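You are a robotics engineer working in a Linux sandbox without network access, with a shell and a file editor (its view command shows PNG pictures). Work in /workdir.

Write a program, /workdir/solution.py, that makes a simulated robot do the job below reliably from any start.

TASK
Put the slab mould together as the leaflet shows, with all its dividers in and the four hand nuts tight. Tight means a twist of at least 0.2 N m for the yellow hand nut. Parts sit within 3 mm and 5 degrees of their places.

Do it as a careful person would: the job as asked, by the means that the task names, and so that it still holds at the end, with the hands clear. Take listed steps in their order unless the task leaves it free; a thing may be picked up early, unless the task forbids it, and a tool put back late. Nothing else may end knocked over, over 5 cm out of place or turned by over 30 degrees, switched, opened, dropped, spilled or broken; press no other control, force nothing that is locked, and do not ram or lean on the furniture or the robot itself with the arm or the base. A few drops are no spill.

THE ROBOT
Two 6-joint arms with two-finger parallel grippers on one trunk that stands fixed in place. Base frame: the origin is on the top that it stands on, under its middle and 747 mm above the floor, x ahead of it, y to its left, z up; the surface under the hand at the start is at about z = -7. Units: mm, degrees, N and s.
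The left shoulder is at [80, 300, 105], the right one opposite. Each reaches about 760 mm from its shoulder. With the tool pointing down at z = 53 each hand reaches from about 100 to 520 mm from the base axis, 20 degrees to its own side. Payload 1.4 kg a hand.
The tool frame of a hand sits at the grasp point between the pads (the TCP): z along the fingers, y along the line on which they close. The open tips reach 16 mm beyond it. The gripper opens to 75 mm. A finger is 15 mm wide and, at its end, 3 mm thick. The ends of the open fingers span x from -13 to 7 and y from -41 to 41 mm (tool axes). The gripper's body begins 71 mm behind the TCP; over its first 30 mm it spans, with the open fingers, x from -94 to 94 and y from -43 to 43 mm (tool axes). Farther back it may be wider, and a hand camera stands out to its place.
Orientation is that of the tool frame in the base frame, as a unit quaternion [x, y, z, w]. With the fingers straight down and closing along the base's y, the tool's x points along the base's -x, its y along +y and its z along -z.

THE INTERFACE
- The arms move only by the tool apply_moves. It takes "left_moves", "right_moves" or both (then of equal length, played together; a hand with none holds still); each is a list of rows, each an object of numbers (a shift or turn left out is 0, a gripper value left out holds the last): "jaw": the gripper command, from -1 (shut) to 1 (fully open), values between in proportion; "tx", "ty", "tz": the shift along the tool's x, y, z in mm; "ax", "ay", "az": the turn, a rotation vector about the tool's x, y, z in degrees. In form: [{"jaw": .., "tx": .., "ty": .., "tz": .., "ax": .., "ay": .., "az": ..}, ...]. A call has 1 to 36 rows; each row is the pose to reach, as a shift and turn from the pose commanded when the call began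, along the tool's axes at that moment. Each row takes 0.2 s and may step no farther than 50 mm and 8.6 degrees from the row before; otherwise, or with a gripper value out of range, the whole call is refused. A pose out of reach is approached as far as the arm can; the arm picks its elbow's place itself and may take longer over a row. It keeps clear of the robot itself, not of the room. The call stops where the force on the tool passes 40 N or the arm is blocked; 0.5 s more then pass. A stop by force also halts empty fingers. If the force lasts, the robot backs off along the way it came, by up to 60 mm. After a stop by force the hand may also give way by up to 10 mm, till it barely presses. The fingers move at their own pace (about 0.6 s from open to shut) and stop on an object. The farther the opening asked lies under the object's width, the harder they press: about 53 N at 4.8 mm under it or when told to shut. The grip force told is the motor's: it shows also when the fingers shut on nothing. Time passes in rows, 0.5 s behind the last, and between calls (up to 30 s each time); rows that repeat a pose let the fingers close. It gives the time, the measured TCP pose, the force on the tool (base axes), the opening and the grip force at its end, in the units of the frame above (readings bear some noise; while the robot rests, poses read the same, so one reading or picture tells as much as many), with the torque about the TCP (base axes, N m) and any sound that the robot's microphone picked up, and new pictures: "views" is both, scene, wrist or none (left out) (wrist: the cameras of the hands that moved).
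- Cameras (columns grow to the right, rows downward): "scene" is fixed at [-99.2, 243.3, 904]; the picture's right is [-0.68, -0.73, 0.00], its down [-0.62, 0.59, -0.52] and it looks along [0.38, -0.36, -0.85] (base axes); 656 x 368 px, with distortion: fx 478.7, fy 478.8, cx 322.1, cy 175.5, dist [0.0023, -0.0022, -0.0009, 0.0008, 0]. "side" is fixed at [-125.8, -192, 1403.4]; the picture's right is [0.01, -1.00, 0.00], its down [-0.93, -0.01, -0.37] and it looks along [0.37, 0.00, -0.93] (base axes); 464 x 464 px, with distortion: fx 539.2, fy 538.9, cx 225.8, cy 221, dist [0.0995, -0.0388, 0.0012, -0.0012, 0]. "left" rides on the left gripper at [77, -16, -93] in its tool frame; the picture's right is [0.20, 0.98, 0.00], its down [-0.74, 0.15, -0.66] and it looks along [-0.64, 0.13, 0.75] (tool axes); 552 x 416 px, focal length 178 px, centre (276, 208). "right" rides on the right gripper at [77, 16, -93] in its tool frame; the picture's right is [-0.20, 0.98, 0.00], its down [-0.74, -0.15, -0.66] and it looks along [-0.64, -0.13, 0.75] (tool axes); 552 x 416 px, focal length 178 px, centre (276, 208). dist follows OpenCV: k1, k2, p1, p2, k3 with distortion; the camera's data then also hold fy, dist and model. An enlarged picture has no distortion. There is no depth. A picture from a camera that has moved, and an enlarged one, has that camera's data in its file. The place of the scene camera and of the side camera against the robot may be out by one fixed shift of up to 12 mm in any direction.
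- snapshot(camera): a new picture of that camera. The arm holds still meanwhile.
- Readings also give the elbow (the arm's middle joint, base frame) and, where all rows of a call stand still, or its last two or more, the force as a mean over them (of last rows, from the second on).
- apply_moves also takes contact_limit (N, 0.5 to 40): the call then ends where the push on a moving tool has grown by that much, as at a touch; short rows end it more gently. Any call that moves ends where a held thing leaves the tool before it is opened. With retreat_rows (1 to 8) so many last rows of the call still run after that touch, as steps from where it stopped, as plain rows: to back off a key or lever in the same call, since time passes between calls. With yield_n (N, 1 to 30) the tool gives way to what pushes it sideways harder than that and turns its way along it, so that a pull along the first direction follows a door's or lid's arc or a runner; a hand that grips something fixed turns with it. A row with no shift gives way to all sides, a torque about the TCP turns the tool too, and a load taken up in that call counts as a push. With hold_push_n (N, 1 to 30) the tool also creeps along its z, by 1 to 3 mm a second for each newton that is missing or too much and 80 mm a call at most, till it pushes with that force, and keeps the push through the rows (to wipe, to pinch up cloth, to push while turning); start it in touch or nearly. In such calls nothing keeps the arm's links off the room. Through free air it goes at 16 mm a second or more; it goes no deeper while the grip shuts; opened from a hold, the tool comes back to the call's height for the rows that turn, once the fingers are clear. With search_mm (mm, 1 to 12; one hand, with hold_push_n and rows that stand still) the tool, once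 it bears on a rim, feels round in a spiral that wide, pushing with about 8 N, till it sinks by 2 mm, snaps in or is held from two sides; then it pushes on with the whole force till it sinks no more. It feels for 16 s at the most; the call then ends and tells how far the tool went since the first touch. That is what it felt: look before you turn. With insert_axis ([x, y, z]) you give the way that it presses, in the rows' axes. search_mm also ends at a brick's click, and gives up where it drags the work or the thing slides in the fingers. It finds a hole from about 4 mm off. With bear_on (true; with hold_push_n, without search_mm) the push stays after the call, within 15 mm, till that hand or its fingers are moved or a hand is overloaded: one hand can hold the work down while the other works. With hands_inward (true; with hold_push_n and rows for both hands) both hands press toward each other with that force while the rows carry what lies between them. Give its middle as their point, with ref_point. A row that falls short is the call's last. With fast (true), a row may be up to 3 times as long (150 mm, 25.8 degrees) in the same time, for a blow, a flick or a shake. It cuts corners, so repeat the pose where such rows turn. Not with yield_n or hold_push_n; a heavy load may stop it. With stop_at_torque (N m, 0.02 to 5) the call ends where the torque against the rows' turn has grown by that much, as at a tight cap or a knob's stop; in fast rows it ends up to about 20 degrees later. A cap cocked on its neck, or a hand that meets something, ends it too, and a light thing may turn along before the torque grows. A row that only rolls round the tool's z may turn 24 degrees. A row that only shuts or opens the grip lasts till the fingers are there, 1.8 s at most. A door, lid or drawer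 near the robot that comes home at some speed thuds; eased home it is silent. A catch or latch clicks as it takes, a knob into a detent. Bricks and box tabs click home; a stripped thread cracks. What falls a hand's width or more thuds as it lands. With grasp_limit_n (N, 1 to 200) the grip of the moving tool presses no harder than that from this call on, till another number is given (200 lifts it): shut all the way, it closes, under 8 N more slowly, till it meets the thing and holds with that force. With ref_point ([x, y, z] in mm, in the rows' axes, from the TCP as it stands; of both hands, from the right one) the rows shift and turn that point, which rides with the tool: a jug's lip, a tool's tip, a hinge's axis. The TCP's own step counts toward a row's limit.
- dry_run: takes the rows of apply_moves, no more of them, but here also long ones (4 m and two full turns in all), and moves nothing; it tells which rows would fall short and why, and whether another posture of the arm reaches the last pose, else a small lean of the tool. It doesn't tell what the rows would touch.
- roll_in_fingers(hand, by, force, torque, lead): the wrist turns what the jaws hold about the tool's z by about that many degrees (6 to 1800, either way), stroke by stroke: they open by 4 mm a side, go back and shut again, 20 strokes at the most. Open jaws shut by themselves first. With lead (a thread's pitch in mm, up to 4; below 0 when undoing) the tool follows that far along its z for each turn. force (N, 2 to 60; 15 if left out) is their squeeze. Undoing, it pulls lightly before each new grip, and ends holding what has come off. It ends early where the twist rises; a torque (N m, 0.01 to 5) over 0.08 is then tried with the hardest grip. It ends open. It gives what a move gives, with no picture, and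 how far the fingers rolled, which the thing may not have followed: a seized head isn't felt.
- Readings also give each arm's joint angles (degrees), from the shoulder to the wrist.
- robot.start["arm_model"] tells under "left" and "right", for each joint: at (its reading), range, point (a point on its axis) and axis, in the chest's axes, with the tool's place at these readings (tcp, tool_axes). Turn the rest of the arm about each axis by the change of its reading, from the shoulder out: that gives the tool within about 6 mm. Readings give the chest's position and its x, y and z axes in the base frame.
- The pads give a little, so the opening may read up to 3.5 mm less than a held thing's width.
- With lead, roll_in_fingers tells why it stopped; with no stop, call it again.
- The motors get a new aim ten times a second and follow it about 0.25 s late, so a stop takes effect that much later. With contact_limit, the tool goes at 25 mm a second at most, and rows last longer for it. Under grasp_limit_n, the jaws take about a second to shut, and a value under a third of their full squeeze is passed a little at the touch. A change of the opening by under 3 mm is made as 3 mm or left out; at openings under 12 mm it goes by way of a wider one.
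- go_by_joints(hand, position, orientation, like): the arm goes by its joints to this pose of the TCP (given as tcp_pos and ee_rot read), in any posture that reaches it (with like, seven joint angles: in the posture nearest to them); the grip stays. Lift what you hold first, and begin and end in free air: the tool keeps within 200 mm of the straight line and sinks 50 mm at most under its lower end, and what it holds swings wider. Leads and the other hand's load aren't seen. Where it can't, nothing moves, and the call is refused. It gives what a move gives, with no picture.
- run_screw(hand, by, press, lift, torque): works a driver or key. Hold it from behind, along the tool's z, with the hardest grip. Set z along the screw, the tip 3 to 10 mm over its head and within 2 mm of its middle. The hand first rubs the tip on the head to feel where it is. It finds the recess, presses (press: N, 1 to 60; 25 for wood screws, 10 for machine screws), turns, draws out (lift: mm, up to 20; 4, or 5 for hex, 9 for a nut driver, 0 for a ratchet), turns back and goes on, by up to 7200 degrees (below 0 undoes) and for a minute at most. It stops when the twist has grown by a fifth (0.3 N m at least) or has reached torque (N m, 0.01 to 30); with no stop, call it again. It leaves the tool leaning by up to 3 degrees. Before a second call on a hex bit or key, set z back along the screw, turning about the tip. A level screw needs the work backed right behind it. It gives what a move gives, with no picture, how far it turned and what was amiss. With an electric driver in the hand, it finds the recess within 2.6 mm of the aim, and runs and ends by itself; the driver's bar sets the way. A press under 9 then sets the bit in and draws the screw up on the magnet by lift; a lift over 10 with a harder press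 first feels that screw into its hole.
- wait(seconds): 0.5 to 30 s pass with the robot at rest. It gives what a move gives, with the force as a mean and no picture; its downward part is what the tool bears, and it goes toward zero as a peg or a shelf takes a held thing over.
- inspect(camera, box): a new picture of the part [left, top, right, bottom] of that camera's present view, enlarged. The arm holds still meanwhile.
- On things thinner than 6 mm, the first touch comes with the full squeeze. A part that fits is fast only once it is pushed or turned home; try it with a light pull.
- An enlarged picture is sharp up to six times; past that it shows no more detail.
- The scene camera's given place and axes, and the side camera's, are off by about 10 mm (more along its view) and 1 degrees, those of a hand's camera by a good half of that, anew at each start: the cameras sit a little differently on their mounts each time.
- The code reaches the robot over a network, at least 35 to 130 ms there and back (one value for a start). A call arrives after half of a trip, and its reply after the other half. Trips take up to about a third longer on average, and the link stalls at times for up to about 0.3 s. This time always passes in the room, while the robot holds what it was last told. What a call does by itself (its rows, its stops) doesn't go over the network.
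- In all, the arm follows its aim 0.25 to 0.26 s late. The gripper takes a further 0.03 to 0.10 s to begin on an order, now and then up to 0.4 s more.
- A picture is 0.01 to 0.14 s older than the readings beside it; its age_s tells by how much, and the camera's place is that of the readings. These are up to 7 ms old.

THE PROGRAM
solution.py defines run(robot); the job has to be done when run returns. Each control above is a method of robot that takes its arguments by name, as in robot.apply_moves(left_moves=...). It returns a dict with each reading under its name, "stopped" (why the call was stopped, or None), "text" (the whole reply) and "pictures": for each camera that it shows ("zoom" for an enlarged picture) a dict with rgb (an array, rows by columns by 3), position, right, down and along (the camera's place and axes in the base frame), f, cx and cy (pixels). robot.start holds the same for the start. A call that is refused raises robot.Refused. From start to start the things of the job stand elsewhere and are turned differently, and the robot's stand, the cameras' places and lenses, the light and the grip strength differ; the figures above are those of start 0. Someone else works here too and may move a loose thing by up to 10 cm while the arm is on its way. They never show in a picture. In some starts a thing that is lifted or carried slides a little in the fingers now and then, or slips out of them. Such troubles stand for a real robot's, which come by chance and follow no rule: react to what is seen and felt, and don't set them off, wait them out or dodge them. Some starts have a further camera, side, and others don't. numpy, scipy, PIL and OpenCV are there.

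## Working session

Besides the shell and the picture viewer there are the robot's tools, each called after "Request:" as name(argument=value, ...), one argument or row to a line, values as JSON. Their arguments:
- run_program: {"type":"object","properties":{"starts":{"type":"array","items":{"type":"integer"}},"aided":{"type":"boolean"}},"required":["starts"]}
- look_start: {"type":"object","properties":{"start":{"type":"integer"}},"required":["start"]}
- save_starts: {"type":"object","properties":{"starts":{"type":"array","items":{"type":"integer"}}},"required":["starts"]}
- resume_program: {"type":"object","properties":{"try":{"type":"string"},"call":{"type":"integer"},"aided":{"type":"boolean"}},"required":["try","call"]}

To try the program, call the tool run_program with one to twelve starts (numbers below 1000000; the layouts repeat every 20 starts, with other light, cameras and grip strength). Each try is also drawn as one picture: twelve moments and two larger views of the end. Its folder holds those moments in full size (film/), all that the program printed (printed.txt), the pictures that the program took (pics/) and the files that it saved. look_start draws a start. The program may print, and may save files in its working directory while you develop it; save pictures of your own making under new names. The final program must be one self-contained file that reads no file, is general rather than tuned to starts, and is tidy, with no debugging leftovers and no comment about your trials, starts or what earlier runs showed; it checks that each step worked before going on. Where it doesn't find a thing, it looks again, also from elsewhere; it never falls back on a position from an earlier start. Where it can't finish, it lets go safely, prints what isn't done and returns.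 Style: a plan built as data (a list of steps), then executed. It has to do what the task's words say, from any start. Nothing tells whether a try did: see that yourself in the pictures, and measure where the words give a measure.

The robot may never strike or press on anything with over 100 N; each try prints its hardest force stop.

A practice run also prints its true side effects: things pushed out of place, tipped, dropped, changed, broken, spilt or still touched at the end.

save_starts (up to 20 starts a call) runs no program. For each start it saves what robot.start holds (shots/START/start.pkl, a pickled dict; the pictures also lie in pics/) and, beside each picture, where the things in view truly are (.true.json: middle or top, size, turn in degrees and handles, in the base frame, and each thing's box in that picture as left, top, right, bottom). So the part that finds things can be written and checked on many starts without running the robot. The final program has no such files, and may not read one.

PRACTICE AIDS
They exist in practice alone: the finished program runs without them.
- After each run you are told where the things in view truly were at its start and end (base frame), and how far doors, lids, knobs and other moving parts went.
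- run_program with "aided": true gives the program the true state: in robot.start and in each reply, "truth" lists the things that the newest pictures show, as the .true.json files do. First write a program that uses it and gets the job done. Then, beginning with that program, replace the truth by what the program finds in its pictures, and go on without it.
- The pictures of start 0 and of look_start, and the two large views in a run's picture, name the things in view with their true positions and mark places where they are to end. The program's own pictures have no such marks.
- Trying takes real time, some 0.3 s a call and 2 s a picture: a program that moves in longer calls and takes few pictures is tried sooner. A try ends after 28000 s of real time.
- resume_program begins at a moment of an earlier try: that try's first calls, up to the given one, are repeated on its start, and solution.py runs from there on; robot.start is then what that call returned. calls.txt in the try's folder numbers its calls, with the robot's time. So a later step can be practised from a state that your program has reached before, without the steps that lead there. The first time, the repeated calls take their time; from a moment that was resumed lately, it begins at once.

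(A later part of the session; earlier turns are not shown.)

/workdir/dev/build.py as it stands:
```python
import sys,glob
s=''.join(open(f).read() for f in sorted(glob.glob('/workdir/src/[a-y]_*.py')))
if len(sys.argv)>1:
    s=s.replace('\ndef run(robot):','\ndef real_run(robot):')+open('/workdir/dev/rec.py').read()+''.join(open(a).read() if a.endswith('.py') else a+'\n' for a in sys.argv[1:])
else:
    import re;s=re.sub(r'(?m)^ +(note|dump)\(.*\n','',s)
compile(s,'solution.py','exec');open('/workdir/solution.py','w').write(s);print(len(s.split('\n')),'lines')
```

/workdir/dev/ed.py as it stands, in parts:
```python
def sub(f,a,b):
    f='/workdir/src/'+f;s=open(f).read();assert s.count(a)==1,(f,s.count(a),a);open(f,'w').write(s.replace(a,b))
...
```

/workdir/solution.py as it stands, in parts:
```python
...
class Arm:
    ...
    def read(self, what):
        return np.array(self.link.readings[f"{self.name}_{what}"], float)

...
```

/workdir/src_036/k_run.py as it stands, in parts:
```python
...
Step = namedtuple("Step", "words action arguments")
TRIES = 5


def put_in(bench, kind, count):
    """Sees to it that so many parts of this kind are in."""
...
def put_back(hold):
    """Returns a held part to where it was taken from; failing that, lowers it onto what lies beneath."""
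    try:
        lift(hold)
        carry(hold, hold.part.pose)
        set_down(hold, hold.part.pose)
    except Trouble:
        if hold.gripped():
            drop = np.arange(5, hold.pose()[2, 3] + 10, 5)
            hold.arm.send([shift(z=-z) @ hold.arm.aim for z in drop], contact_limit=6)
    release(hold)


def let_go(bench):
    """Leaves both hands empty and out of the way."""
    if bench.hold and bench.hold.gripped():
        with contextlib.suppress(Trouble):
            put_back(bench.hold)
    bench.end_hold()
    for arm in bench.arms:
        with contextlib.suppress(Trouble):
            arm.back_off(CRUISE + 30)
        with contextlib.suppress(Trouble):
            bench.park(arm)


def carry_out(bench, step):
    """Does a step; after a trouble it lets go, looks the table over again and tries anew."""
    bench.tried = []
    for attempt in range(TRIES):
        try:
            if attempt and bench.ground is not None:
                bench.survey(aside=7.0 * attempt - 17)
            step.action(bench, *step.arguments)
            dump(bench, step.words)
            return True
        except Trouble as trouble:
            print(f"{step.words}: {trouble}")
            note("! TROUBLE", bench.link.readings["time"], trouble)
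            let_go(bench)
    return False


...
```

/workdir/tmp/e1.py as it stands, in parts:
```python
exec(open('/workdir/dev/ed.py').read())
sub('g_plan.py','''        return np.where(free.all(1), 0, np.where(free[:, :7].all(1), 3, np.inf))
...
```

Request:
run_program(
  starts=[124,125,126,127,128,129,130,131,132,133,134,135],
)

```text
start 124: the program ran to its end; ended at 2317 s after 2014 calls; force stops 0; side effects: none; picture: runs/036_start124/film.png
truly, at the start (base frame, mm): long mould wall middle [468.0, -534.0, 23.0], turned -180.0 degrees; short mould wall middle [384.0, -316.0, 31.0], turned 6.0 degrees; long mould wall middle [495.0, -183.0, 23.0], turned 93.0 degrees; short mould wall middle [379.0, -274.0, 31.0], turned 6.0 degrees; long divider middle [385.0, 296.0, 26.0], turned -1.0 degrees; long divider middle [384.0, 264.0, 26.0], turned -1.0 degrees; short divider middle [384.0, 232.0, 26.0], turned -1.0 degrees; short divider middle [384.0, 200.0, 26.0], turned -1.0 degrees; short divider middle [383.0, 168.0, 26.0], turned -1.0 degrees; short divider middle [383.0, 136.0, 26.0], turned -1.0 degrees; clamp bar middle [435.0, -479.0, 5.0], turned 2.0 degrees; clamp bar middle [410.0, -587.0, 5.0], turned 5.0 degrees; yellow hand nut middle [426.0, 377.0, 5.0], turned 164.0 degrees; yellow hand nut middle [313.0, 425.0, 5.0], turned 71.0 degrees; yellow hand nut middle [508.0, 154.0, 5.0], turned -81.0 degrees; yellow hand nut middle [485.0, 343.0, 5.0], turned -86.0 degrees
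truly, at the end (base frame, mm): long mould wall middle [255.0, -72.0, 35.0], turned -87.0 degrees; short mould wall middle [336.0, 48.0, 35.0], turned -177.0 degrees; long mould wall middle [427.0, -64.0, 35.0], turned 93.0 degrees; short mould wall middle [347.0, -183.0, 35.0], turned 3.0 degrees; long divider middle [315.0, -69.0, 38.0], turned -87.0 degrees; long divider middle [369.0, -66.0, 38.0], turned -87.0 degrees; short divider middle [340.0, -46.0, 38.0], turned 3.0 degrees; short divider middle [338.0, -2.0, 38.0], turned 3.0 degrees; short divider middle [342.0, -90.0, 38.0], turned 3.0 degrees; short divider middle [345.0, -134.0, 38.0], turned 3.0 degrees; clamp bar middle [255.0, -72.0, 64.0], turned 93.0 degrees; clamp bar middle [428.0, -63.0, 64.0], turned 93.0 degrees; yellow hand nut middle [248.0, 67.0, 77.0], turned 146.0 degrees; yellow hand nut middle [421.0, 75.0, 77.0], turned 115.0 degrees; yellow hand nut middle [261.0, -211.0, 77.0], turned -82.0 degrees; yellow hand nut middle [434.0, -203.0, 77.0], turned 114.0 degrees
The slab mould is together and its four hand nuts are tight.
real s 4668 cpu 140 calls 2014

start 125: the program ran to its end; ended at 2128 s after 1945 calls; force stops 0; side effects: none; picture: runs/036_start125/film.png
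truly, at the start (base frame, mm): long mould wall middle [214.0, -613.0, 26.0], turned 5.0 degrees; short mould wall middle [455.0, -349.0, 18.0], turned -76.0 degrees; long mould wall middle [210.0, -571.0, 26.0], turned 5.0 degrees; short mould wall middle [203.0, -488.0, 26.0], turned 5.0 degrees; long divider middle [414.0, 113.0, 22.0], turned -1.0 degrees; long divider middle [414.0, 81.0, 22.0], turned -1.0 degrees; short divider middle [414.0, 49.0, 22.0], turned -1.0 degrees; short divider middle [413.0, 17.0, 22.0], turned -1.0 degrees; short divider middle [413.0, -15.0, 22.0], turned -1.0 degrees; short divider middle [413.0, -47.0, 22.0], turned -1.0 degrees; clamp bar middle [317.0, -677.0, 0.0], turned -1.0 degrees; clamp bar middle [245.0, -746.0, 0.0], turned -173.0 degrees; yellow hand nut middle [183.0, 129.0, 1.0], turned 102.0 degrees; yellow hand nut middle [507.0, 187.0, 1.0], turned 15.0 degrees; yellow hand nut middle [462.0, -132.0, 1.0], turned 87.0 degrees; yellow hand nut middle [572.0, 167.0, 1.0], turned -85.0 degrees
truly, at the end (base frame, mm): long mould wall middle [216.0, -280.0, 30.0], turned -92.0 degrees; short mould wall middle [306.0, -168.0, 30.0], turned 178.0 degrees; long mould wall middle [389.0, -287.0, 30.0], turned 88.0 degrees; short mould wall middle [299.0, -399.0, 30.0], turned -2.0 degrees; long divider middle [330.0, -285.0, 34.0], turned 88.0 degrees; long divider middle [276.0, -282.0, 34.0], turned 88.0 degrees; short divider middle [305.0, -217.0, 34.0], turned -2.0 degrees; short divider middle [301.0, -350.0, 34.0], turned -2.0 degrees; short divider middle [303.0, -306.0, 34.0], turned -2.0 degrees; short divider middle [304.0, -261.0, 34.0], turned -2.0 degrees; clamp bar middle [216.0, -281.0, 60.0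], turned 88.0 degrees; clamp bar middle [390.0, -286.0, 60.0], turned -92.0 degrees; yellow hand nut middle [211.0, -419.0, 73.0], turned 93.0 degrees; yellow hand nut middle [221.0, -141.0, 73.0], turned -26.0 degrees; yellow hand nut middle [384.0, -425.0, 73.0], turned 22.0 degrees; yellow hand nut middle [394.0, -147.0, 73.0], turned -53.0 degrees
tighten hand nut 4: the hand nut is not on its stud
The slab mould is together and its four hand nuts are tight.
real s 4244 cpu 135 calls 1945

start 126: the program ran to its end; ended at 2359 s after 2154 calls; force stops 0; side effects: none; picture: runs/036_start126/film.png
truly, at the start (base frame, mm): long mould wall middle [367.0, -356.0, 29.0], turned -10.0 degrees; short mould wall middle [487.0, -41.0, 21.0], turned -88.0 degrees; long mould wall middle [374.0, -315.0, 29.0], turned -10.0 degrees; short mould wall middle [388.0, -232.0, 29.0], turned -10.0 degrees; long divider middle [428.0, 394.0, 24.0], turned -17.0 degrees; long divider middle [419.0, 364.0, 24.0], turned -17.0 degrees; short divider middle [409.0, 333.0, 24.0], turned -17.0 degrees; short divider middle [400.0, 302.0, 24.0], turned -17.0 degrees; short divider middle [391.0, 272.0, 24.0], turned -17.0 degrees; short divider middle [382.0, 241.0, 24.0], turned -17.0 degrees; clamp bar middle [359.0, -422.0, 3.0], turned -6.0 degrees; clamp bar middle [346.0, -556.0, 3.0], turned 17.0 degrees; yellow hand nut middle [229.0, 323.0, 3.0], turned -174.0 degrees; yellow hand nut middle [649.0, 290.0, 3.0], turned -77.0 degrees; yellow hand nut middle [513.0, 535.0, 3.0], turned -123.0 degrees; yellow hand nut middle [509.0, 149.0, 3.0], turned -175.0 degrees
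truly, at the end (base frame, mm): long mould wall middle [257.0, 1.0, 33.0], turned -96.0 degrees; short mould wall middle [357.0, 107.0, 33.0], turned 174.0 degrees; long mould wall middle [430.0, -17.0, 33.0], turned 84.0 degrees; short mould wall middle [331.0, -123.0, 33.0], turned -6.0 degrees; long divider middle [371.0, -11.0, 36.0], turned -96.0 degrees; long divider middle [317.0, -6.0, 36.0], turned -96.0 degrees; short divider middle [341.0, -30.0, 36.0], turned -6.0 degrees; short divider middle [346.0, 14.0, 36.0], turned -6.0 degrees; short divider middle [337.0, -74.0, 36.0], turned -6.0 degrees; short divider middle [351.0, 58.0, 36.0], turned -6.0 degrees; clamp bar middle [429.0, -17.0, 63.0], turned 84.0 degrees; clamp bar middle [257.0, 2.0, 63.0], turned 84.0 degrees; yellow hand nut middle [272.0, 140.0, 75.0], turned 107.0 degrees; yellow hand nut middle [415.0, -155.0, 75.0], turned -164.0 degrees; yellow hand nut middle [243.0, -137.0, 75.0], turned 150.0 degrees; yellow hand nut middle [444.0, 121.0, 75.0], turned -117.0 degrees
put in clamp bar 1: the clamp bar is not where it was
put in hand nut 4: the left arm can't reach there
The slab mould is together and its four hand nuts are tight.
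real s 4701 cpu 136 calls 2154

start 127: the program ran to its end; ended at 2123 s after 1884 calls; force stops 0; side effects: none; picture: runs/036_start127/film.png
truly, at the start (base frame, mm): long mould wall middle [370.0, -309.0, 27.0], turned 6.0 degrees; short mould wall middle [361.0, -226.0, 27.0], turned 6.0 degrees; long mould wall middle [248.0, -521.0, 19.0], turned 151.0 degrees; short mould wall middle [356.0, -184.0, 27.0], turned 6.0 degrees; long divider middle [346.0, 396.0, 23.0], turned -4.0 degrees; long divider middle [344.0, 364.0, 23.0], turned -4.0 degrees; short divider middle [342.0, 333.0, 23.0], turned -4.0 degrees; short divider middle [340.0, 301.0, 23.0], turned -4.0 degrees; short divider middle [338.0, 269.0, 23.0], turned -4.0 degrees; short divider middle [336.0, 237.0, 23.0], turned -4.0 degrees; clamp bar middle [311.0, -374.0, 1.0], turned -3.0 degrees; clamp bar middle [322.0, -417.0, 1.0], turned -2.0 degrees; yellow hand nut middle [460.0, 282.0, 2.0], turned -54.0 degrees; yellow hand nut middle [187.0, 340.0, 2.0], turned 103.0 degrees; yellow hand nut middle [271.0, 471.0, 2.0], turned 139.0 degrees; yellow hand nut middle [378.0, 451.0, 2.0], turned -139.0 degrees
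truly, at the end (base frame, mm): long mould wall middle [368.0, 30.0, 31.0], turned 88.0 degrees; short mould wall middle [278.0, -82.0, 31.0], turned -2.0 degrees; long mould wall middle [195.0, 35.0, 31.0], turned -92.0 degrees; short mould wall middle [286.0, 148.0, 31.0], turned 178.0 degrees; long divider middle [309.0, 32.0, 35.0], turned -92.0 degrees; long divider middle [255.0, 34.0, 35.0], turned -92.0 degrees; short divider middle [284.0, 99.0, 35.0], turned -2.0 degrees; short divider middle [279.0, -34.0, 35.0], turned -2.0 degrees; short divider middle [283.0, 55.0, 35.0], turned -2.0 degrees; short divider middle [281.0, 11.0, 35.0], turned -2.0 degrees; clamp bar middle [195.0, 35.0, 61.0], turned 88.0 degrees; clamp bar middle [368.0, 31.0, 61.0], turned 88.0 degrees; yellow hand nut middle [364.0, -109.0, 73.0], turned -98.0 degrees; yellow hand nut middle [372.0, 169.0, 73.0], turned 68.0 degrees; yellow hand nut middle [191.0, -103.0, 73.0], turned 6.0 degrees; yellow hand nut middle [199.0, 175.0, 73.0], turned -175.0 degrees
The slab mould is together and its four hand nuts are tight.
real s 4685 cpu 115 calls 1884

start 128: the program ran to its end; ended at 2334 s after 2051 calls; force stops 0; side effects: none; picture: runs/036_start128/film.png
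truly, at the start (base frame, mm): long mould wall middle [372.0, -448.0, 28.0], turned 3.0 degrees; short mould wall middle [367.0, -364.0, 28.0], turned 3.0 degrees; long mould wall middle [369.0, -406.0, 28.0], turned 3.0 degrees; short mould wall middle [472.0, -247.0, 20.0], turned -77.0 degrees; long divider middle [392.0, 258.0, 24.0], turned -4.0 degrees; long divider middle [390.0, 226.0, 24.0], turned -4.0 degrees; short divider middle [388.0, 194.0, 24.0], turned -4.0 degrees; short divider middle [386.0, 162.0, 24.0], turned -4.0 degrees; short divider middle [384.0, 130.0, 24.0], turned -4.0 degrees; short divider middle [382.0, 98.0, 24.0], turned -4.0 degrees; clamp bar middle [387.0, -514.0, 2.0], turned 3.0 degrees; clamp bar middle [284.0, -608.0, 2.0], turned 3.0 degrees; yellow hand nut middle [130.0, 181.0, 2.0], turned -6.0 degrees; yellow hand nut middle [409.0, 390.0, 2.0], turned 34.0 degrees; yellow hand nut middle [206.0, 300.0, 2.0], turned 105.0 degrees; yellow hand nut middle [211.0, 350.0, 2.0], turned -161.0 degrees
truly, at the end (base frame, mm): long mould wall middle [408.0, -111.0, 32.0], turned 93.0 degrees; short mould wall middle [326.0, -231.0, 32.0], turned 3.0 degrees; long mould wall middle [235.0, -120.0, 32.0], turned -87.0 degrees; short mould wall middle [315.0, 0.0, 32.0], turned -177.0 degrees; long divider middle [294.0, -117.0, 36.0], turned -87.0 degrees; long divider middle [348.0, -114.0, 36.0], turned -87.0 degrees; short divider middle [318.0, -50.0, 36.0], turned 3.0 degrees; short divider middle [320.0, -94.0, 36.0], turned 3.0 degrees; short divider middle [323.0, -138.0, 36.0], turned 3.0 degrees; short divider middle [324.0, -182.0, 36.0], turned 3.0 degrees; clamp bar middle [235.0, -121.0, 62.0], turned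 93.0 degrees; clamp bar middle [408.0, -113.0, 62.0], turned 93.0 degrees; yellow hand nut middle [242.0, -260.0, 74.0], turned 39.0 degrees; yellow hand nut middle [401.0, 27.0, 74.0], turned 12.0 degrees; yellow hand nut middle [415.0, -251.0, 74.0], turned -62.0 degrees; yellow hand nut middle [228.0, 18.0, 74.0], turned -140.0 degrees
put in hand nut 1: the hand nut is not where it was
The slab mould is together and its four hand nuts are tight.
real s 4560 cpu 277 calls 2051

start 129: the program ran to its end; ended at 2247 s after 2030 calls; force stops 0; side effects: none; picture: runs/036_start129/film.png
truly, at the start (base frame, mm): long mould wall middle [360.0, -287.0, 29.0], turned 1.0 degrees; short mould wall middle [358.0, -203.0, 29.0], turned 1.0 degrees; long mould wall middle [359.0, -245.0, 29.0], turned 1.0 degrees; short mould wall middle [358.0, -161.0, 29.0], turned 1.0 degrees; long divider middle [386.0, 433.0, 25.0], turned 5.0 degrees; long divider middle [388.0, 401.0, 25.0], turned 5.0 degrees; short divider middle [391.0, 369.0, 25.0], turned 5.0 degrees; short divider middle [394.0, 337.0, 25.0], turned 5.0 degrees; short divider middle [396.0, 305.0, 25.0], turned 5.0 degrees; short divider middle [399.0, 273.0, 25.0], turned 5.0 degrees; clamp bar middle [505.0, -379.0, 3.0], turned -179.0 degrees; clamp bar middle [268.0, -484.0, 3.0], turned -169.0 degrees; yellow hand nut middle [504.0, 513.0, 3.0], turned 121.0 degrees; yellow hand nut middle [312.0, 561.0, 3.0], turned -155.0 degrees; yellow hand nut middle [541.0, 384.0, 3.0], turned -35.0 degrees; yellow hand nut middle [299.0, 503.0, 3.0], turned -57.0 degrees
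truly, at the end (base frame, mm): long mould wall middle [253.0, 53.0, 33.0], turned -89.0 degrees; short mould wall middle [342.0, -61.0, 33.0], turned 1.0 degrees; long mould wall middle [427.0, 56.0, 33.0], turned 91.0 degrees; short mould wall middle [337.0, 170.0, 33.0], turned -179.0 degrees; long divider middle [366.0, 55.0, 37.0], turned -89.0 degrees; long divider middle [312.0, 54.0, 37.0], turned -89.0 degrees; short divider middle [340.0, -12.0, 37.0], turned 1.0 degrees; short divider middle [338.0, 121.0, 37.0], turned 1.0 degrees; short divider middle [339.0, 33.0, 37.0], turned 1.0 degrees; short divider middle [338.0, 76.0, 37.0], turned 1.0 degrees; clamp bar middle [426.0, 57.0, 63.0], turned -89.0 degrees; clamp bar middle [254.0, 54.0, 63.0], turned -89.0 degrees; yellow hand nut middle [429.0, -83.0, 75.0], turned 26.0 degrees; yellow hand nut middle [251.0, 192.0, 75.0], turned 173.0 degrees; yellow hand nut middle [424.0, 195.0, 75.0], turned -94.0 degrees; yellow hand nut middle [256.0, -86.0, 75.0], turned -90.0 degrees
The slab mould is together and its four hand nuts are tight.
real s 4568 cpu 125 calls 2030

start 130: the program ran to its end; ended at 2393 s after 2125 calls; force stops 0; side effects: none; picture: runs/036_start130/film.png
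truly, at the start (base frame, mm): long mould wall middle [317.0, -405.0, 25.0], turned 3.0 degrees; short mould wall middle [313.0, -321.0, 25.0], turned 3.0 degrees; long mould wall middle [315.0, -363.0, 25.0], turned 3.0 degrees; short mould wall middle [311.0, -279.0, 25.0], turned 3.0 degrees; long divider middle [370.0, 336.0, 20.0], turned -2.0 degrees; long divider middle [369.0, 304.0, 20.0], turned -2.0 degrees; short divider middle [368.0, 272.0, 20.0], turned -2.0 degrees; short divider middle [367.0, 240.0, 20.0], turned -2.0 degrees; short divider middle [366.0, 208.0, 20.0], turned -2.0 degrees; short divider middle [365.0, 176.0, 20.0], turned -2.0 degrees; clamp bar middle [307.0, -547.0, -1.0], turned 178.0 degrees; clamp bar middle [433.0, -463.0, -1.0], turned 2.0 degrees; yellow hand nut middle [553.0, 490.0, -1.0], turned -107.0 degrees; yellow hand nut middle [292.0, 513.0, -1.0], turned -97.0 degrees; yellow hand nut middle [374.0, 474.0, -1.0], turned -52.0 degrees; yellow hand nut middle [311.0, 416.0, -1.0], turned 106.0 degrees
truly, at the end (base frame, mm): long mould wall middle [431.0, -38.0, 29.0], turned 90.0 degrees; short mould wall middle [344.0, 77.0, 29.0], turned -180.0 degrees; long mould wall middle [257.0, -39.0, 29.0], turned -90.0 degrees; short mould wall middle [345.0, -154.0, 29.0], turned 0.0 degrees; long divider middle [372.0, -38.0, 32.0], turned -90.0 degrees; long divider middle [318.0, -39.0, 32.0], turned -90.0 degrees; short divider middle [345.0, -61.0, 32.0], turned 0.0 degrees; short divider middle [344.0, 28.0, 32.0], turned 0.0 degrees; short divider middle [344.0, -17.0, 32.0], turned 0.0 degrees; short divider middle [345.0, -104.0, 32.0], turned 0.0 degrees; clamp bar middle [431.0, -38.0, 59.0], turned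 -90.0 degrees; clamp bar middle [258.0, -40.0, 59.0], turned 91.0 degrees; yellow hand nut middle [432.0, -177.0, 71.0], turned 96.0 degrees; yellow hand nut middle [430.0, 101.0, 71.0], turned 174.0 degrees; yellow hand nut middle [259.0, -178.0, 71.0], turned 172.0 degrees; yellow hand nut middle [257.0, 100.0, 71.0], turned 42.0 degrees
put in clamp bar 1: the clamp bar is not where it was
The slab mould is together and its four hand nuts are tight.
real s 4651 cpu 136 calls 2125

start 131: the program ran to its end; ended at 2356 s after 2023 calls; force stops 0; side effects: none; picture: runs/036_start131/film.png
truly, at the start (base frame, mm): long mould wall middle [317.0, -258.0, 28.0], turned -4.0 degrees; short mould wall middle [323.0, -175.0, 28.0], turned -4.0 degrees; long mould wall middle [320.0, -217.0, 28.0], turned -4.0 degrees; short mould wall middle [326.0, -133.0, 28.0], turned -4.0 degrees; long divider middle [353.0, 446.0, 23.0], turned 3.0 degrees; long divider middle [355.0, 414.0, 23.0], turned 3.0 degrees; short divider middle [357.0, 382.0, 23.0], turned 3.0 degrees; short divider middle [359.0, 350.0, 23.0], turned 3.0 degrees; short divider middle [360.0, 318.0, 23.0], turned 3.0 degrees; short divider middle [362.0, 286.0, 23.0], turned 3.0 degrees; clamp bar middle [346.0, -322.0, 2.0], turned 1.0 degrees; clamp bar middle [212.0, -434.0, 2.0], turned 174.0 degrees; yellow hand nut middle [408.0, 512.0, 2.0], turned -121.0 degrees; yellow hand nut middle [224.0, 308.0, 2.0], turned 23.0 degrees; yellow hand nut middle [546.0, 569.0, 2.0], turned 131.0 degrees; yellow hand nut middle [267.0, 527.0, 2.0], turned 170.0 degrees
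truly, at the end (base frame, mm): long mould wall middle [224.0, 75.0, 32.0], turned -89.0 degrees; short mould wall middle [313.0, -40.0, 32.0], turned 1.0 degrees; long mould wall middle [397.0, 78.0, 32.0], turned 91.0 degrees; short mould wall middle [309.0, 192.0, 32.0], turned -179.0 degrees; long divider middle [338.0, 77.0, 35.0], turned -89.0 degrees; long divider middle [284.0, 76.0, 35.0], turned -89.0 degrees; short divider middle [310.0, 142.0, 35.0], turned 1.0 degrees; short divider middle [312.0, 54.0, 35.0], turned 1.0 degrees; short divider middle [311.0, 98.0, 35.0], turned 1.0 degrees; short divider middle [313.0, 10.0, 35.0], turned 1.0 degrees; clamp bar middle [397.0, 79.0, 62.0], turned 91.0 degrees; clamp bar middle [224.0, 75.0, 62.0], turned -89.0 degrees; yellow hand nut middle [227.0, -65.0, 74.0], turned 127.0 degrees; yellow hand nut middle [395.0, 216.0, 74.0], turned 24.0 degrees; yellow hand nut middle [400.0, -61.0, 74.0], turned 7.0 degrees; yellow hand nut middle [222.0, 213.0, 74.0], turned 175.0 degrees
The slab mould is together and its four hand nuts are tight.
real s 4834 cpu 121 calls 2023

start 132: the program ran to its end; ended at 2188 s after 1948 calls; force stops 0; side effects: none; picture: runs/036_start132/film.png
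truly, at the start (base frame, mm): long mould wall middle [419.0, -469.0, 26.0], turned 10.0 degrees; short mould wall middle [405.0, -386.0, 26.0], turned 10.0 degrees; long mould wall middle [412.0, -428.0, 26.0], turned 10.0 degrees; short mould wall middle [512.0, -253.0, 18.0], turned -101.0 degrees; long divider middle [333.0, 261.0, 22.0], turned 4.0 degrees; long divider middle [335.0, 230.0, 22.0], turned 4.0 degrees; short divider middle [337.0, 198.0, 22.0], turned 4.0 degrees; short divider middle [340.0, 166.0, 22.0], turned 4.0 degrees; short divider middle [342.0, 134.0, 22.0], turned 4.0 degrees; short divider middle [345.0, 102.0, 22.0], turned 4.0 degrees; clamp bar middle [443.0, -537.0, 0.0], turned 4.0 degrees; clamp bar middle [328.0, -625.0, 0.0], turned -163.0 degrees; yellow hand nut middle [325.0, 362.0, 0.0], turned -167.0 degrees; yellow hand nut middle [510.0, 335.0, 0.0], turned 49.0 degrees; yellow hand nut middle [533.0, 177.0, 0.0], turned -81.0 degrees; yellow hand nut middle [101.0, 139.0, 0.0], turned 177.0 degrees
truly, at the end (base frame, mm): long mould wall middle [430.0, -126.0, 30.0], turned 97.0 degrees; short mould wall middle [356.0, -252.0, 30.0], turned 7.0 degrees; long mould wall middle [257.0, -147.0, 30.0], turned -83.0 degrees; short mould wall middle [329.0, -22.0, 30.0], turned -173.0 degrees; long divider middle [316.0, -140.0, 34.0], turned -83.0 degrees; long divider middle [370.0, -133.0, 34.0], turned -83.0 degrees; short divider middle [341.0, -115.0, 34.0], turned -173.0 degrees; short divider middle [335.0, -72.0, 34.0], turned 7.0 degrees; short divider middle [350.0, -202.0, 34.0], turned -173.0 degrees; short divider middle [345.0, -158.0, 34.0], turned 7.0 degrees; clamp bar middle [429.0, -127.0,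 60.0], turned 97.0 degrees; clamp bar middle [258.0, -147.0, 60.0], turned -83.0 degrees; yellow hand nut middle [241.0, -9.0, 72.0], turned 149.0 degrees; yellow hand nut middle [413.0, 12.0, 72.0], turned 1.0 degrees; yellow hand nut middle [446.0, -264.0, 72.0], turned 164.0 degrees; yellow hand nut middle [275.0, -285.0, 72.0], turned 101.0 degrees
The slab mould is together and its four hand nuts are tight.
real s 4676 cpu 120 calls 1948

start 133: the program ran to its end; ended at 2521 s after 2367 calls; force stops 0; side effects: none; picture: runs/036_start133/film.png
truly, at the start (base frame, mm): long mould wall middle [316.0, -427.0, 32.0], turned 3.0 degrees; short mould wall middle [311.0, -343.0, 32.0], turned 3.0 degrees; long mould wall middle [314.0, -385.0, 32.0], turned 3.0 degrees; short mould wall middle [309.0, -301.0, 32.0], turned 3.0 degrees; long divider middle [351.0, 279.0, 28.0], turned -3.0 degrees; long divider middle [349.0, 247.0, 28.0], turned -3.0 degrees; short divider middle [347.0, 215.0, 28.0], turned -3.0 degrees; short divider middle [346.0, 183.0, 28.0], turned -3.0 degrees; short divider middle [344.0, 151.0, 28.0], turned -3.0 degrees; short divider middle [343.0, 119.0, 28.0], turned -3.0 degrees; clamp bar middle [334.0, -535.0, 6.0], turned -1.0 degrees; clamp bar middle [351.0, -607.0, 6.0], turned -10.0 degrees; yellow hand nut middle [545.0, 302.0, 7.0], turned -26.0 degrees; yellow hand nut middle [492.0, 317.0, 7.0], turned 6.0 degrees; yellow hand nut middle [574.0, 158.0, 7.0], turned 89.0 degrees; yellow hand nut middle [153.0, 123.0, 7.0], turned 66.0 degrees
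truly, at the end (base frame, mm): long mould wall middle [171.0, -94.0, 36.0], turned -91.0 degrees; short mould wall middle [255.0, -211.0, 36.0], turned -1.0 degrees; long mould wall middle [345.0, -97.0, 36.0], turned 89.0 degrees; short mould wall middle [260.0, 20.0, 36.0], turned 179.0 degrees; long divider middle [230.0, -95.0, 40.0], turned -91.0 degrees; long divider middle [284.0, -96.0, 40.0], turned -91.0 degrees; short divider middle [259.0, -30.0, 40.0], turned -1.0 degrees; short divider middle [257.0, -118.0, 40.0], turned -1.0 degrees; short divider middle [257.0, -74.0, 40.0], turned -1.0 degrees; short divider middle [256.0, -161.0, 40.0], turned 179.0 degrees; clamp bar middle [172.0, -94.0, 66.0], turned 89.0 degrees; clamp bar middle [344.0, -97.0, 66.0], turned 89.0 degrees; yellow hand nut middle [346.0, 42.0, 78.0], turned -86.0 degrees; yellow hand nut middle [173.0, 44.0, 78.0], turned -43.0 degrees; yellow hand nut middle [170.0, -234.0, 78.0], turned -14.0 degrees; yellow hand nut middle [343.0, -236.0, 78.0], turned 99.0 degrees
The slab mould is together and its four hand nuts are tight.
real s 5433 cpu 129 calls 2367

start 134: the program ran to its end; ended at 2140 s after 1884 calls; force stops 0; side effects: none; picture: runs/036_start134/film.png
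truly, at the start (base frame, mm): long mould wall middle [382.0, -276.0, 26.0], turned 15.0 degrees; short mould wall middle [361.0, -194.0, 26.0], turned 15.0 degrees; long mould wall middle [432.0, -219.0, 26.0], turned -165.0 degrees; short mould wall middle [350.0, -154.0, 26.0], turned 15.0 degrees; long divider middle [321.0, 445.0, 22.0], turned 7.0 degrees; long divider middle [325.0, 413.0, 22.0], turned 7.0 degrees; short divider middle [328.0, 381.0, 22.0], turned 7.0 degrees; short divider middle [332.0, 350.0, 22.0], turned 7.0 degrees; short divider middle [336.0, 318.0, 22.0], turned 7.0 degrees; short divider middle [339.0, 286.0, 22.0], turned 7.0 degrees; clamp bar middle [462.0, -438.0, 0.0], turned 179.0 degrees; clamp bar middle [462.0, -353.0, 0.0], turned -3.0 degrees; yellow hand nut middle [328.0, 531.0, 0.0], turned 177.0 degrees; yellow hand nut middle [164.0, 345.0, 0.0], turned -91.0 degrees; yellow hand nut middle [125.0, 492.0, 0.0], turned 13.0 degrees; yellow hand nut middle [502.0, 368.0, 0.0], turned -167.0 degrees
truly, at the end (base frame, mm): long mould wall middle [392.0, 76.0, 30.0], turned 95.0 degrees; short mould wall middle [316.0, -47.0, 30.0], turned 5.0 degrees; long mould wall middle [219.0, 60.0, 30.0], turned -85.0 degrees; short mould wall middle [296.0, 183.0, 30.0], turned -175.0 degrees; long divider middle [279.0, 66.0, 34.0], turned -85.0 degrees; long divider middle [333.0, 70.0, 34.0], turned -85.0 degrees; short divider middle [308.0, 46.0, 34.0], turned 5.0 degrees; short divider middle [300.0, 133.0, 34.0], turned 5.0 degrees; short divider middle [312.0, 2.0, 34.0], turned 5.0 degrees; short divider middle [305.0, 90.0, 34.0], turned 5.0 degrees; clamp bar middle [392.0, 76.0, 60.0], turned -85.0 degrees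; clamp bar middle [220.0, 60.0, 60.0], turned 95.0 degrees; yellow hand nut middle [380.0, 214.0, 72.0], turned -166.0 degrees; yellow hand nut middle [207.0, 199.0, 72.0], turned -106.0 degrees; yellow hand nut middle [232.0, -78.0, 72.0], turned -109.0 degrees; yellow hand nut middle [405.0, -63.0, 72.0], turned 74.0 degrees
The slab mould is together and its four hand nuts are tight.
real s 4294 cpu 116 calls 1884

start 135: the program ran to its end; ended at 2230 s after 1909 calls; force stops 0; side effects: none; picture: runs/036_start135/film.png
truly, at the start (base frame, mm): long mould wall middle [397.0, -588.0, 17.0], turned 162.0 degrees; short mould wall middle [356.0, -273.0, 25.0], turned 6.0 degrees; long mould wall middle [360.0, -314.0, 25.0], turned 6.0 degrees; short mould wall middle [482.0, -53.0, 17.0], turned 82.0 degrees; long divider middle [345.0, 361.0, 20.0], turned 33.0 degrees; long divider middle [363.0, 334.0, 20.0], turned 33.0 degrees; short divider middle [381.0, 308.0, 20.0], turned 33.0 degrees; short divider middle [398.0, 281.0, 20.0], turned 33.0 degrees; short divider middle [416.0, 254.0, 20.0], turned 33.0 degrees; short divider middle [433.0, 228.0, 20.0], turned 33.0 degrees; clamp bar middle [430.0, -415.0, -1.0], turned -2.0 degrees; clamp bar middle [377.0, -476.0, -1.0], turned 1.0 degrees; yellow hand nut middle [317.0, 454.0, -1.0], turned 4.0 degrees; yellow hand nut middle [463.0, 503.0, -1.0], turned 129.0 degrees; yellow hand nut middle [153.0, 225.0, -1.0], turned 175.0 degrees; yellow hand nut middle [258.0, 476.0, -1.0], turned -174.0 degrees
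truly, at the end (base frame, mm): long mould wall middle [253.0, -14.0, 29.0], turned -90.0 degrees; short mould wall middle [339.0, -130.0, 29.0], turned 0.0 degrees; long mould wall middle [426.0, -14.0, 29.0], turned 90.0 degrees; short mould wall middle [339.0, 102.0, 29.0], turned -180.0 degrees; long divider middle [313.0, -14.0, 32.0], turned -90.0 degrees; long divider middle [367.0, -14.0, 32.0], turned -90.0 degrees; short divider middle [339.0, -36.0, 32.0], turned 0.0 degrees; short divider middle [339.0, 52.0, 32.0], turned 0.0 degrees; short divider middle [340.0, 8.0, 32.0], turned 0.0 degrees; short divider middle [339.0, -80.0, 32.0], turned 0.0 degrees; clamp bar middle [426.0, -14.0, 59.0], turned 90.0 degrees; clamp bar middle [252.0, -14.0, 59.0], turned 90.0 degrees; yellow hand nut middle [426.0, 125.0, 71.0], turned -33.0 degrees; yellow hand nut middle [253.0, -153.0, 71.0], turned -7.0 degrees; yellow hand nut middle [426.0, -153.0, 71.0], turned 40.0 degrees; yellow hand nut middle [253.0, 125.0, 71.0], turned 95.0 degrees
The slab mould is together and its four hand nuts are tight.
real s 4738 cpu 130 calls 1909
```

```bash
cd /workdir; for s in 125 126 128 130; do echo == $s; grep -B7 -A6 TROUBLE runs/036_start$s/notes.txt | grep -v "mould:" | cut -c1-190; done; echo; for s in $(seq 124 135); do echo -n "$s: "; grep "! draw" runs/036_start$s/notes.txt | tail -4 | sed 's/.*\[\(.*\)\].*/\1/' | awk '{printf "%s/%s(%d)  ", $(NF-1),$NF,NF}'; echo " lineups $(grep -c 'lined up' runs/036_start$s/notes.txt)"; done
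```

```text
== 125
1461 # 1577.7 ['stopped in row 5 (right hand): the torque grew by the amount asked; the commanded pose is now the measured one']
1461 stroke -18.43 -0.11 24.8
1466 mould sup 0.79 n 1243 [-0.93  0.02 -0.3   0.34 -0.02  0.08]
1472 sight sup 0.34 n 145 sd [0.22 0.17 0.15 0.71 0.55 1.16] [-0.17  0.34 -1.58 -1.07 -0.24 -6.35]
1472 ! TROUBLE 1580.7 the hand nut is not on its stud
1561 ! mould at 0.87 0.74 [ 0.23  0.07  0.15 -0.18  0.02  0.01]
1561 hop tighten nut right [-1.2  0.  17.5  0.  -0.   0. ] 180.0
1565 mould sup 0.81 n 1377 [-0.12 -0.03 -0.24  0.46 -0.03  0.12]
== 126
907 sight sup 0.95 n 333 sd [0.15 0.16 0.13 0.24 0.14 0.07] [-0.22 -0.03 -0.36  0.13  0.09 -0.04]
907 left [-0.22 -0.08 -0.49 -0.22  0.02 -0.24]
907 === STATE put in short divider 4 895.1
907 hop clamp bar right [  0.     0.    18.42  10.99  -0.   179.66] 0 [247.44  -8.78  60.  ]
912 part sup 0.04 n 10 sd [2.93 0.63 1.2  0.45 0.39 0.44] [-24.58   4.24   0.34   0.05   0.06   0.06]
912 part sup 0.90 n 256 sd [0.14 0.34 0.74 0.34 0.34 0.15] [-72.49  36.46   0.97   0.4    0.06   0.66]
912 ! TROUBLE 907.7 the clamp bar is not where it was
1003 ! mould at 0.9 0.68 [ 1.11  1.03  0.71 -0.14 -0.25  0.08]
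1003 hop clamp bar right [ 0.    0.   18.42  0.   -7.    0.  ] 0 [246.52  -7.69  60.  ]
1007 part sup 1.00 n 221 sd [1.94 0.12 0.48 0.44 0.29 0.06] [ 2.87  0.78  1.73 -0.27  0.37  0.13]
1012 gripped 21.1 [ 0.12  0.   -0.12 -0.    0.1   0.  ]
1017 mould sup 0.85 n 1478 [-0.17 -0.05 -0.28 -0.15 -0.27 -0.02]
--
1363 sight sup 0.73 n 73 sd [0.96 0.34 0.11 0.26 0.44 0.3 ] [-1.19  0.09  0.45 -0.13  2.86 -0.01]
1363 held 0.73 [-2.09  0.09  0.43 -0.13  6.12 -0.  ]
1363 seen at mouth [ 0.76  0.01 -3.3   0.76  0.01 -3.3 ]
1364 ! turned 70 5.7 [-0.36  0.2   5.19] 0.13
1366 ! TROUBLE 1330.1 the left arm can't reach there
1457 ! mould at 0.88 0.73 [ 0.85  2.41  0.74  0.07 -0.11 -0.09]
1457 ! in seat hand nut 3 0.96 410 [ 0.3  -0.69  0.08 -0.84  0.52 -8.38]
1457 === STATE put in hand nut 4 1420.7
1457 hop tighten nut left [  1.2  -0.   17.5   0.   -0.  180. ] 180.0
1461 mould sup 0.86 n 1128 [-2.18 -0.55  0.76  0.04  0.17 -0.08]
== 128
1077 sight sup 0.86 n 584 sd [0.18 0.08 0.1  0.32 0.06 0.05] [-0.7  -0.5   0.27 -0.44  0.17  0.14]
1077 left [-0.7  -0.14 -0.18 -0.7  -0.86  0.73]
1077 === STATE put in clamp bar 2 1088.5
1077 hop hand nut left [ -0.6    1.04  17.5   -0.    -0.   -60.  ] 0 [208.14  27.25  72.  ]
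1082 part sup 0.00 n 1 sd [1.95 2.78 1.35 0.45 0.42 1.52] [-1.11  0.21 -0.07  0.    0.   19.98]
1082 part sup 0.00 n 1 sd [ 5.32  7.57  1.36  0.45  0.42 14.82] [-1.11  0.28 -0.01  0.    0.   19.7 ]
1082 ! TROUBLE 1104.6 the hand nut is not where it was
1172 ! mould at 0.86 0.69 [-0.57 -0.12 -0.16  0.08 -0.14 -0.03]
1172 hop hand nut left [ -0.6    1.04  17.5   -0.    -0.   -60.  ] 0 [208.36  26.74  72.  ]
1176 part sup 0.97 n 200 sd [0.23 0.25 0.45 0.37 0.38 0.51] [ 0.6   0.04  1.84  0.09 -0.35 -0.25]
1181 gripped 24.3 [ 0.34 -0.59  0.08  0.1   0.06 -0.  ]
1186 mould sup 0.82 n 1312 [-0.68  0.56 -0.21  0.15  0.    0.04]
== 130
991 sight sup 0.98 n 385 sd [0.36 0.16 0.08 0.24 0.1  0.05] [-0.11 -0.51 -0.25  0.17  0.13 -0.22]
991 left [-0.11 -0.83 -0.43 -0.11 -0.19 -0.06]
991 === STATE put in short divider 4 986.2
991 hop clamp bar right [  0.     0.    18.42  10.99  -0.   179.66] 0 [259.53 -15.7   60.  ]
997 part sup 1.00 n 219 sd [0.17 0.16 0.36 0.42 0.12 0.06] [-94.62 -11.63   1.19  -0.02   0.12  -0.03]
997 part sup 1.00 n 219 sd [0.17 0.16 0.36 0.43 0.12 0.06] [-94.61 -11.63   1.23   0.1    0.12  -0.02]
997 ! TROUBLE 1000.3 the clamp bar is not where it was
1089 ! mould at 0.9 0.82 [ 0.25  0.77  0.09  0.21  0.02 -0.02]
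1089 hop clamp bar right [ 0.    0.   18.42  0.   -7.    0.  ] 0 [258.75 -15.42  60.  ]
1093 part sup 0.99 n 211 sd [1.9  0.12 0.43 0.44 0.28 0.06] [-1.36 -0.35  0.82 -0.07 -0.16  0.05]
1098 gripped 21.1 [ 0.22  0.    0.76  0.   -0.07 -0.  ]
1103 mould sup 0.85 n 1313 [ 0.23 -0.53  0.29  0.    0.09  0.14]

124: 0.43/0.49(3)  0.41/0.51(3)  0.47/0.52(3)  0.36/0.49(2)   lineups 18
125: 0.47/0.5(3)  0.42/0.52(3)  0.42/0.44(4)  0.45/0.45(3)   lineups 16
126: 0.44/0.53(3)  0.42/0.57(3)  0.38/0.5(3)  0.31/0.49(2)   lineups 17
127: 0.44/0.44(4)  0.45/0.48(3)  0.38/0.38(11)  0.43/0.41(3)   lineups 17
128: 0.44/0.49(3)  0.39/0.41(2)  0.33/0.56(2)  0.41/0.41(2)   lineups 17
129: 0.32/0.56(2)  0.42/0.6(3)  0.28/0.51(2)  0.27/0.63(2)   lineups 20
130: 0.41/0.48(3)  0.47/0.46(4)  0.38/0.45(3)  0.4/0.45(3)   lineups 19
131: 0.43/0.51(3)  0.34/0.57(2)  0.25/0.5(2)  0.46/0.49(3)   lineups 18
132: 0.43/0.52(4)  0.42/0.54(3)  0.47/0.48(4)  0.45/0.53(3)   lineups 18
133: 0.42/0.57(4)  0.22/0.48(2)  0.42/0.51(3)  0.24/0.55(2)   lineups 27
134: 0.47/0.52(3)  0.44/0.46(3)  0.41/0.51(3)  0.45/0.49(3)   lineups 16
135: 0.4/0.54(3)  0.37/0.54(2)  0.43/0.56(3)  0.45/0.49(4)   lineups 17
```

```bash
cd /workdir && cat > /tmp/e.py <<'E'
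exec(open('/workdir/dev/ed.py').read())
sub('k_run.py',"TRIES = 5\n","""TRIES = 5
# A fit or a posture that has no solution may also show as a numerical error.
MISHAPS = (Trouble, ArithmeticError, LookupError, ValueError, cv2.error)
""")
sub('k_run.py',"except Trouble as trouble:","except MISHAPS as trouble:")
sub('k_run.py',"    except Trouble:","    except MISHAPS:")
E
python3 /tmp/e.py; sed -i 's/suppress(Trouble)/suppress(MISHAPS)/' src/k_run.py; python3 dev/build.py && python3 dev/lint.py; cp -r src src_037; grep -n "note(\|dump(\|open(\|pickle\|truth\|print(" solution.py; grep -n "#" solution.py | cut -c1-170; tail -85 solution.py
```

```text
2709 lines
unused globals {'run'}
2697:            print(f"{step.words}: {trouble}")
2706:            print("Not done: " + "; ".join(left.words for left in PLAN[done:]) + ".")
2708:    print("The slab mould is together and its four hand nuts are tight.")
25:# ---------------------------------------------------------------- rigid motions (mm, degrees)
91:# ---------------------------------------------------------------- the parts
173:# Heights are counted from the table; the mould's frame has x along its long walls.
239:# seats: where such parts belong in the mould; entry: the height at which they begin to go in;
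240:# levels: what they may stand on while loose; period: the turn after which they look the same;
241:# holds: where along them the fingers may take them; tips: how high above their foot the fingertips then are.
258:# ---------------------------------------------------------------- pictures and edge fitting
261:# For each material, the mix of red, green and blue in which it outshines what lies around it.
344:        # On an outline the part outshines its ground. Where both faces show, the upper one is the brighter,
345:        # except on a nut, which is small enough to lie in the hand's shadow.
353:        # A rounded edge shows where the sight grazes it, or where the upper face begins.
453:# ---------------------------------------------------------------- the arms
460:# Balls (x, y, z, radius) that stand for the left hand and wrist; rods (end, end, radius) for the feet and the mast.
470:# Swings of the joints that die away, so that friction leaves the arm close to its aim.
690:    # ---- learning the errors
765:    # ---- looking
793:    # ---- moving
892:# ---------------------------------------------------------------- finding the plate and learning the arms
1074:# ---------------------------------------------------------------- finding the loose parts
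1078:# For each material: its hue, how far the hue may stray, and its least and greatest saturation.
1365:# ---------------------------------------------------------------- finding parts that have fallen
1518:# ---------------------------------------------------------------- choosing grasps and ways
1521:# Ways from place to place: their height, how far they bulge outward, and the shares of the way at their corners.
1719:        # to_go[n][place, grasp]: what is left to pay on putting the part there, with n regrasps allowed.
1760:# ---------------------------------------------------------------- what is known of the bench
1762:# Postures that hide different parts of the table from the fixed cameras, and how well the plate has to show.
1923:        # A wall on its side doesn't show which edge is its top, but it still points about the way in which it was held.
2025:# ---------------------------------------------------------------- picking up and putting in
2027:# Tries at starting a part in: how far it sways, the share of its last offset that is made up for, and a further shift.
2254:# ---------------------------------------------------------------- passing a fallen part from hand to hand
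2454:# ---------------------------------------------------------------- the hand nuts
2494:    bench.end_hold()  # from its first turn on, the nut belongs to the mould and must not be lifted again
2631:# ---------------------------------------------------------------- the plan
2635:# A fit or a posture that has no solution may also show as a numerical error.
    spanner = Spanner(bench, index)
    try:
        spanner.tighten()
    finally:
        bench.seated[HAND_NUT.name, index] = Body(NUT, spanner.seat @ spanner.nut)


# ---------------------------------------------------------------- the plan

Step = namedtuple("Step", "words action arguments")
TRIES = 5
# A fit or a posture that has no solution may also show as a numerical error.
MISHAPS = (Trouble, ArithmeticError, LookupError, ValueError, cv2.error)


def put_in(bench, kind, count):
    """Sees to it that so many parts of this kind are in."""
    if len(kind.seats) - len(bench.free_seats(kind)) < count:
        (start_nut if kind is HAND_NUT else fit_part)(bench, kind)


def hands_clear(bench):
    for arm in bench.arms:
        bench.park(arm)


PLAN = [
    Step("find the base plate and learn the arms' errors", Bench.learn, ()),
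    Step("find the parts", Bench.survey, ()),
    *(Step(f"put in {kind.name} {n + 1}", put_in, (kind, n + 1))
      for kind in KINDS.values() for n in range(len(kind.seats))),
    *(Step(f"tighten hand nut {n + 1}", tighten_nut, (n,)) for n in (0, 3, 1, 2)),
    *(Step(f"check that hand nut {n + 1} is still tight", tighten_nut, (n,)) for n in (2, 3, 0, 1)),
    Step("take the hands away", hands_clear, ()),
]


def put_back(hold):
    """Returns a held part to where it was taken from; failing that, lowers it onto what lies beneath."""
    try:
        lift(hold)
        carry(hold, hold.part.pose)
        set_down(hold, hold.part.pose)
    except MISHAPS:
        if hold.gripped():
            drop = np.arange(5, hold.pose()[2, 3] + 10, 5)
            hold.arm.send([shift(z=-z) @ hold.arm.aim for z in drop], contact_limit=6)
    release(hold)


def let_go(bench):
    """Leaves both hands empty and out of the way."""
    if bench.hold and bench.hold.gripped():
        with contextlib.suppress(MISHAPS):
            put_back(bench.hold)
    bench.end_hold()
    for arm in bench.arms:
        with contextlib.suppress(MISHAPS):
            arm.back_off(CRUISE + 30)
        with contextlib.suppress(MISHAPS):
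            bench.park(arm)


def carry_out(bench, step):
    """Does a step; after a trouble it lets go, looks the table over again and tries anew."""
    bench.tried = []
    for attempt in range(TRIES):
        try:
            if attempt and bench.ground is not None:
                bench.survey(aside=7.0 * attempt - 17)
            step.action(bench, *step.arguments)
            return True
        except MISHAPS as trouble:
            print(f"{step.words}: {trouble}")
            let_go(bench)
    return False


def run(robot):
    bench = Bench(robot)
    for done, step in enumerate(PLAN):
        if not carry_out(bench, step):
            print("Not done: " + "; ".join(left.words for left in PLAN[done:]) + ".")
            return
    print("The slab mould is together and its four hand nuts are tight.")
```

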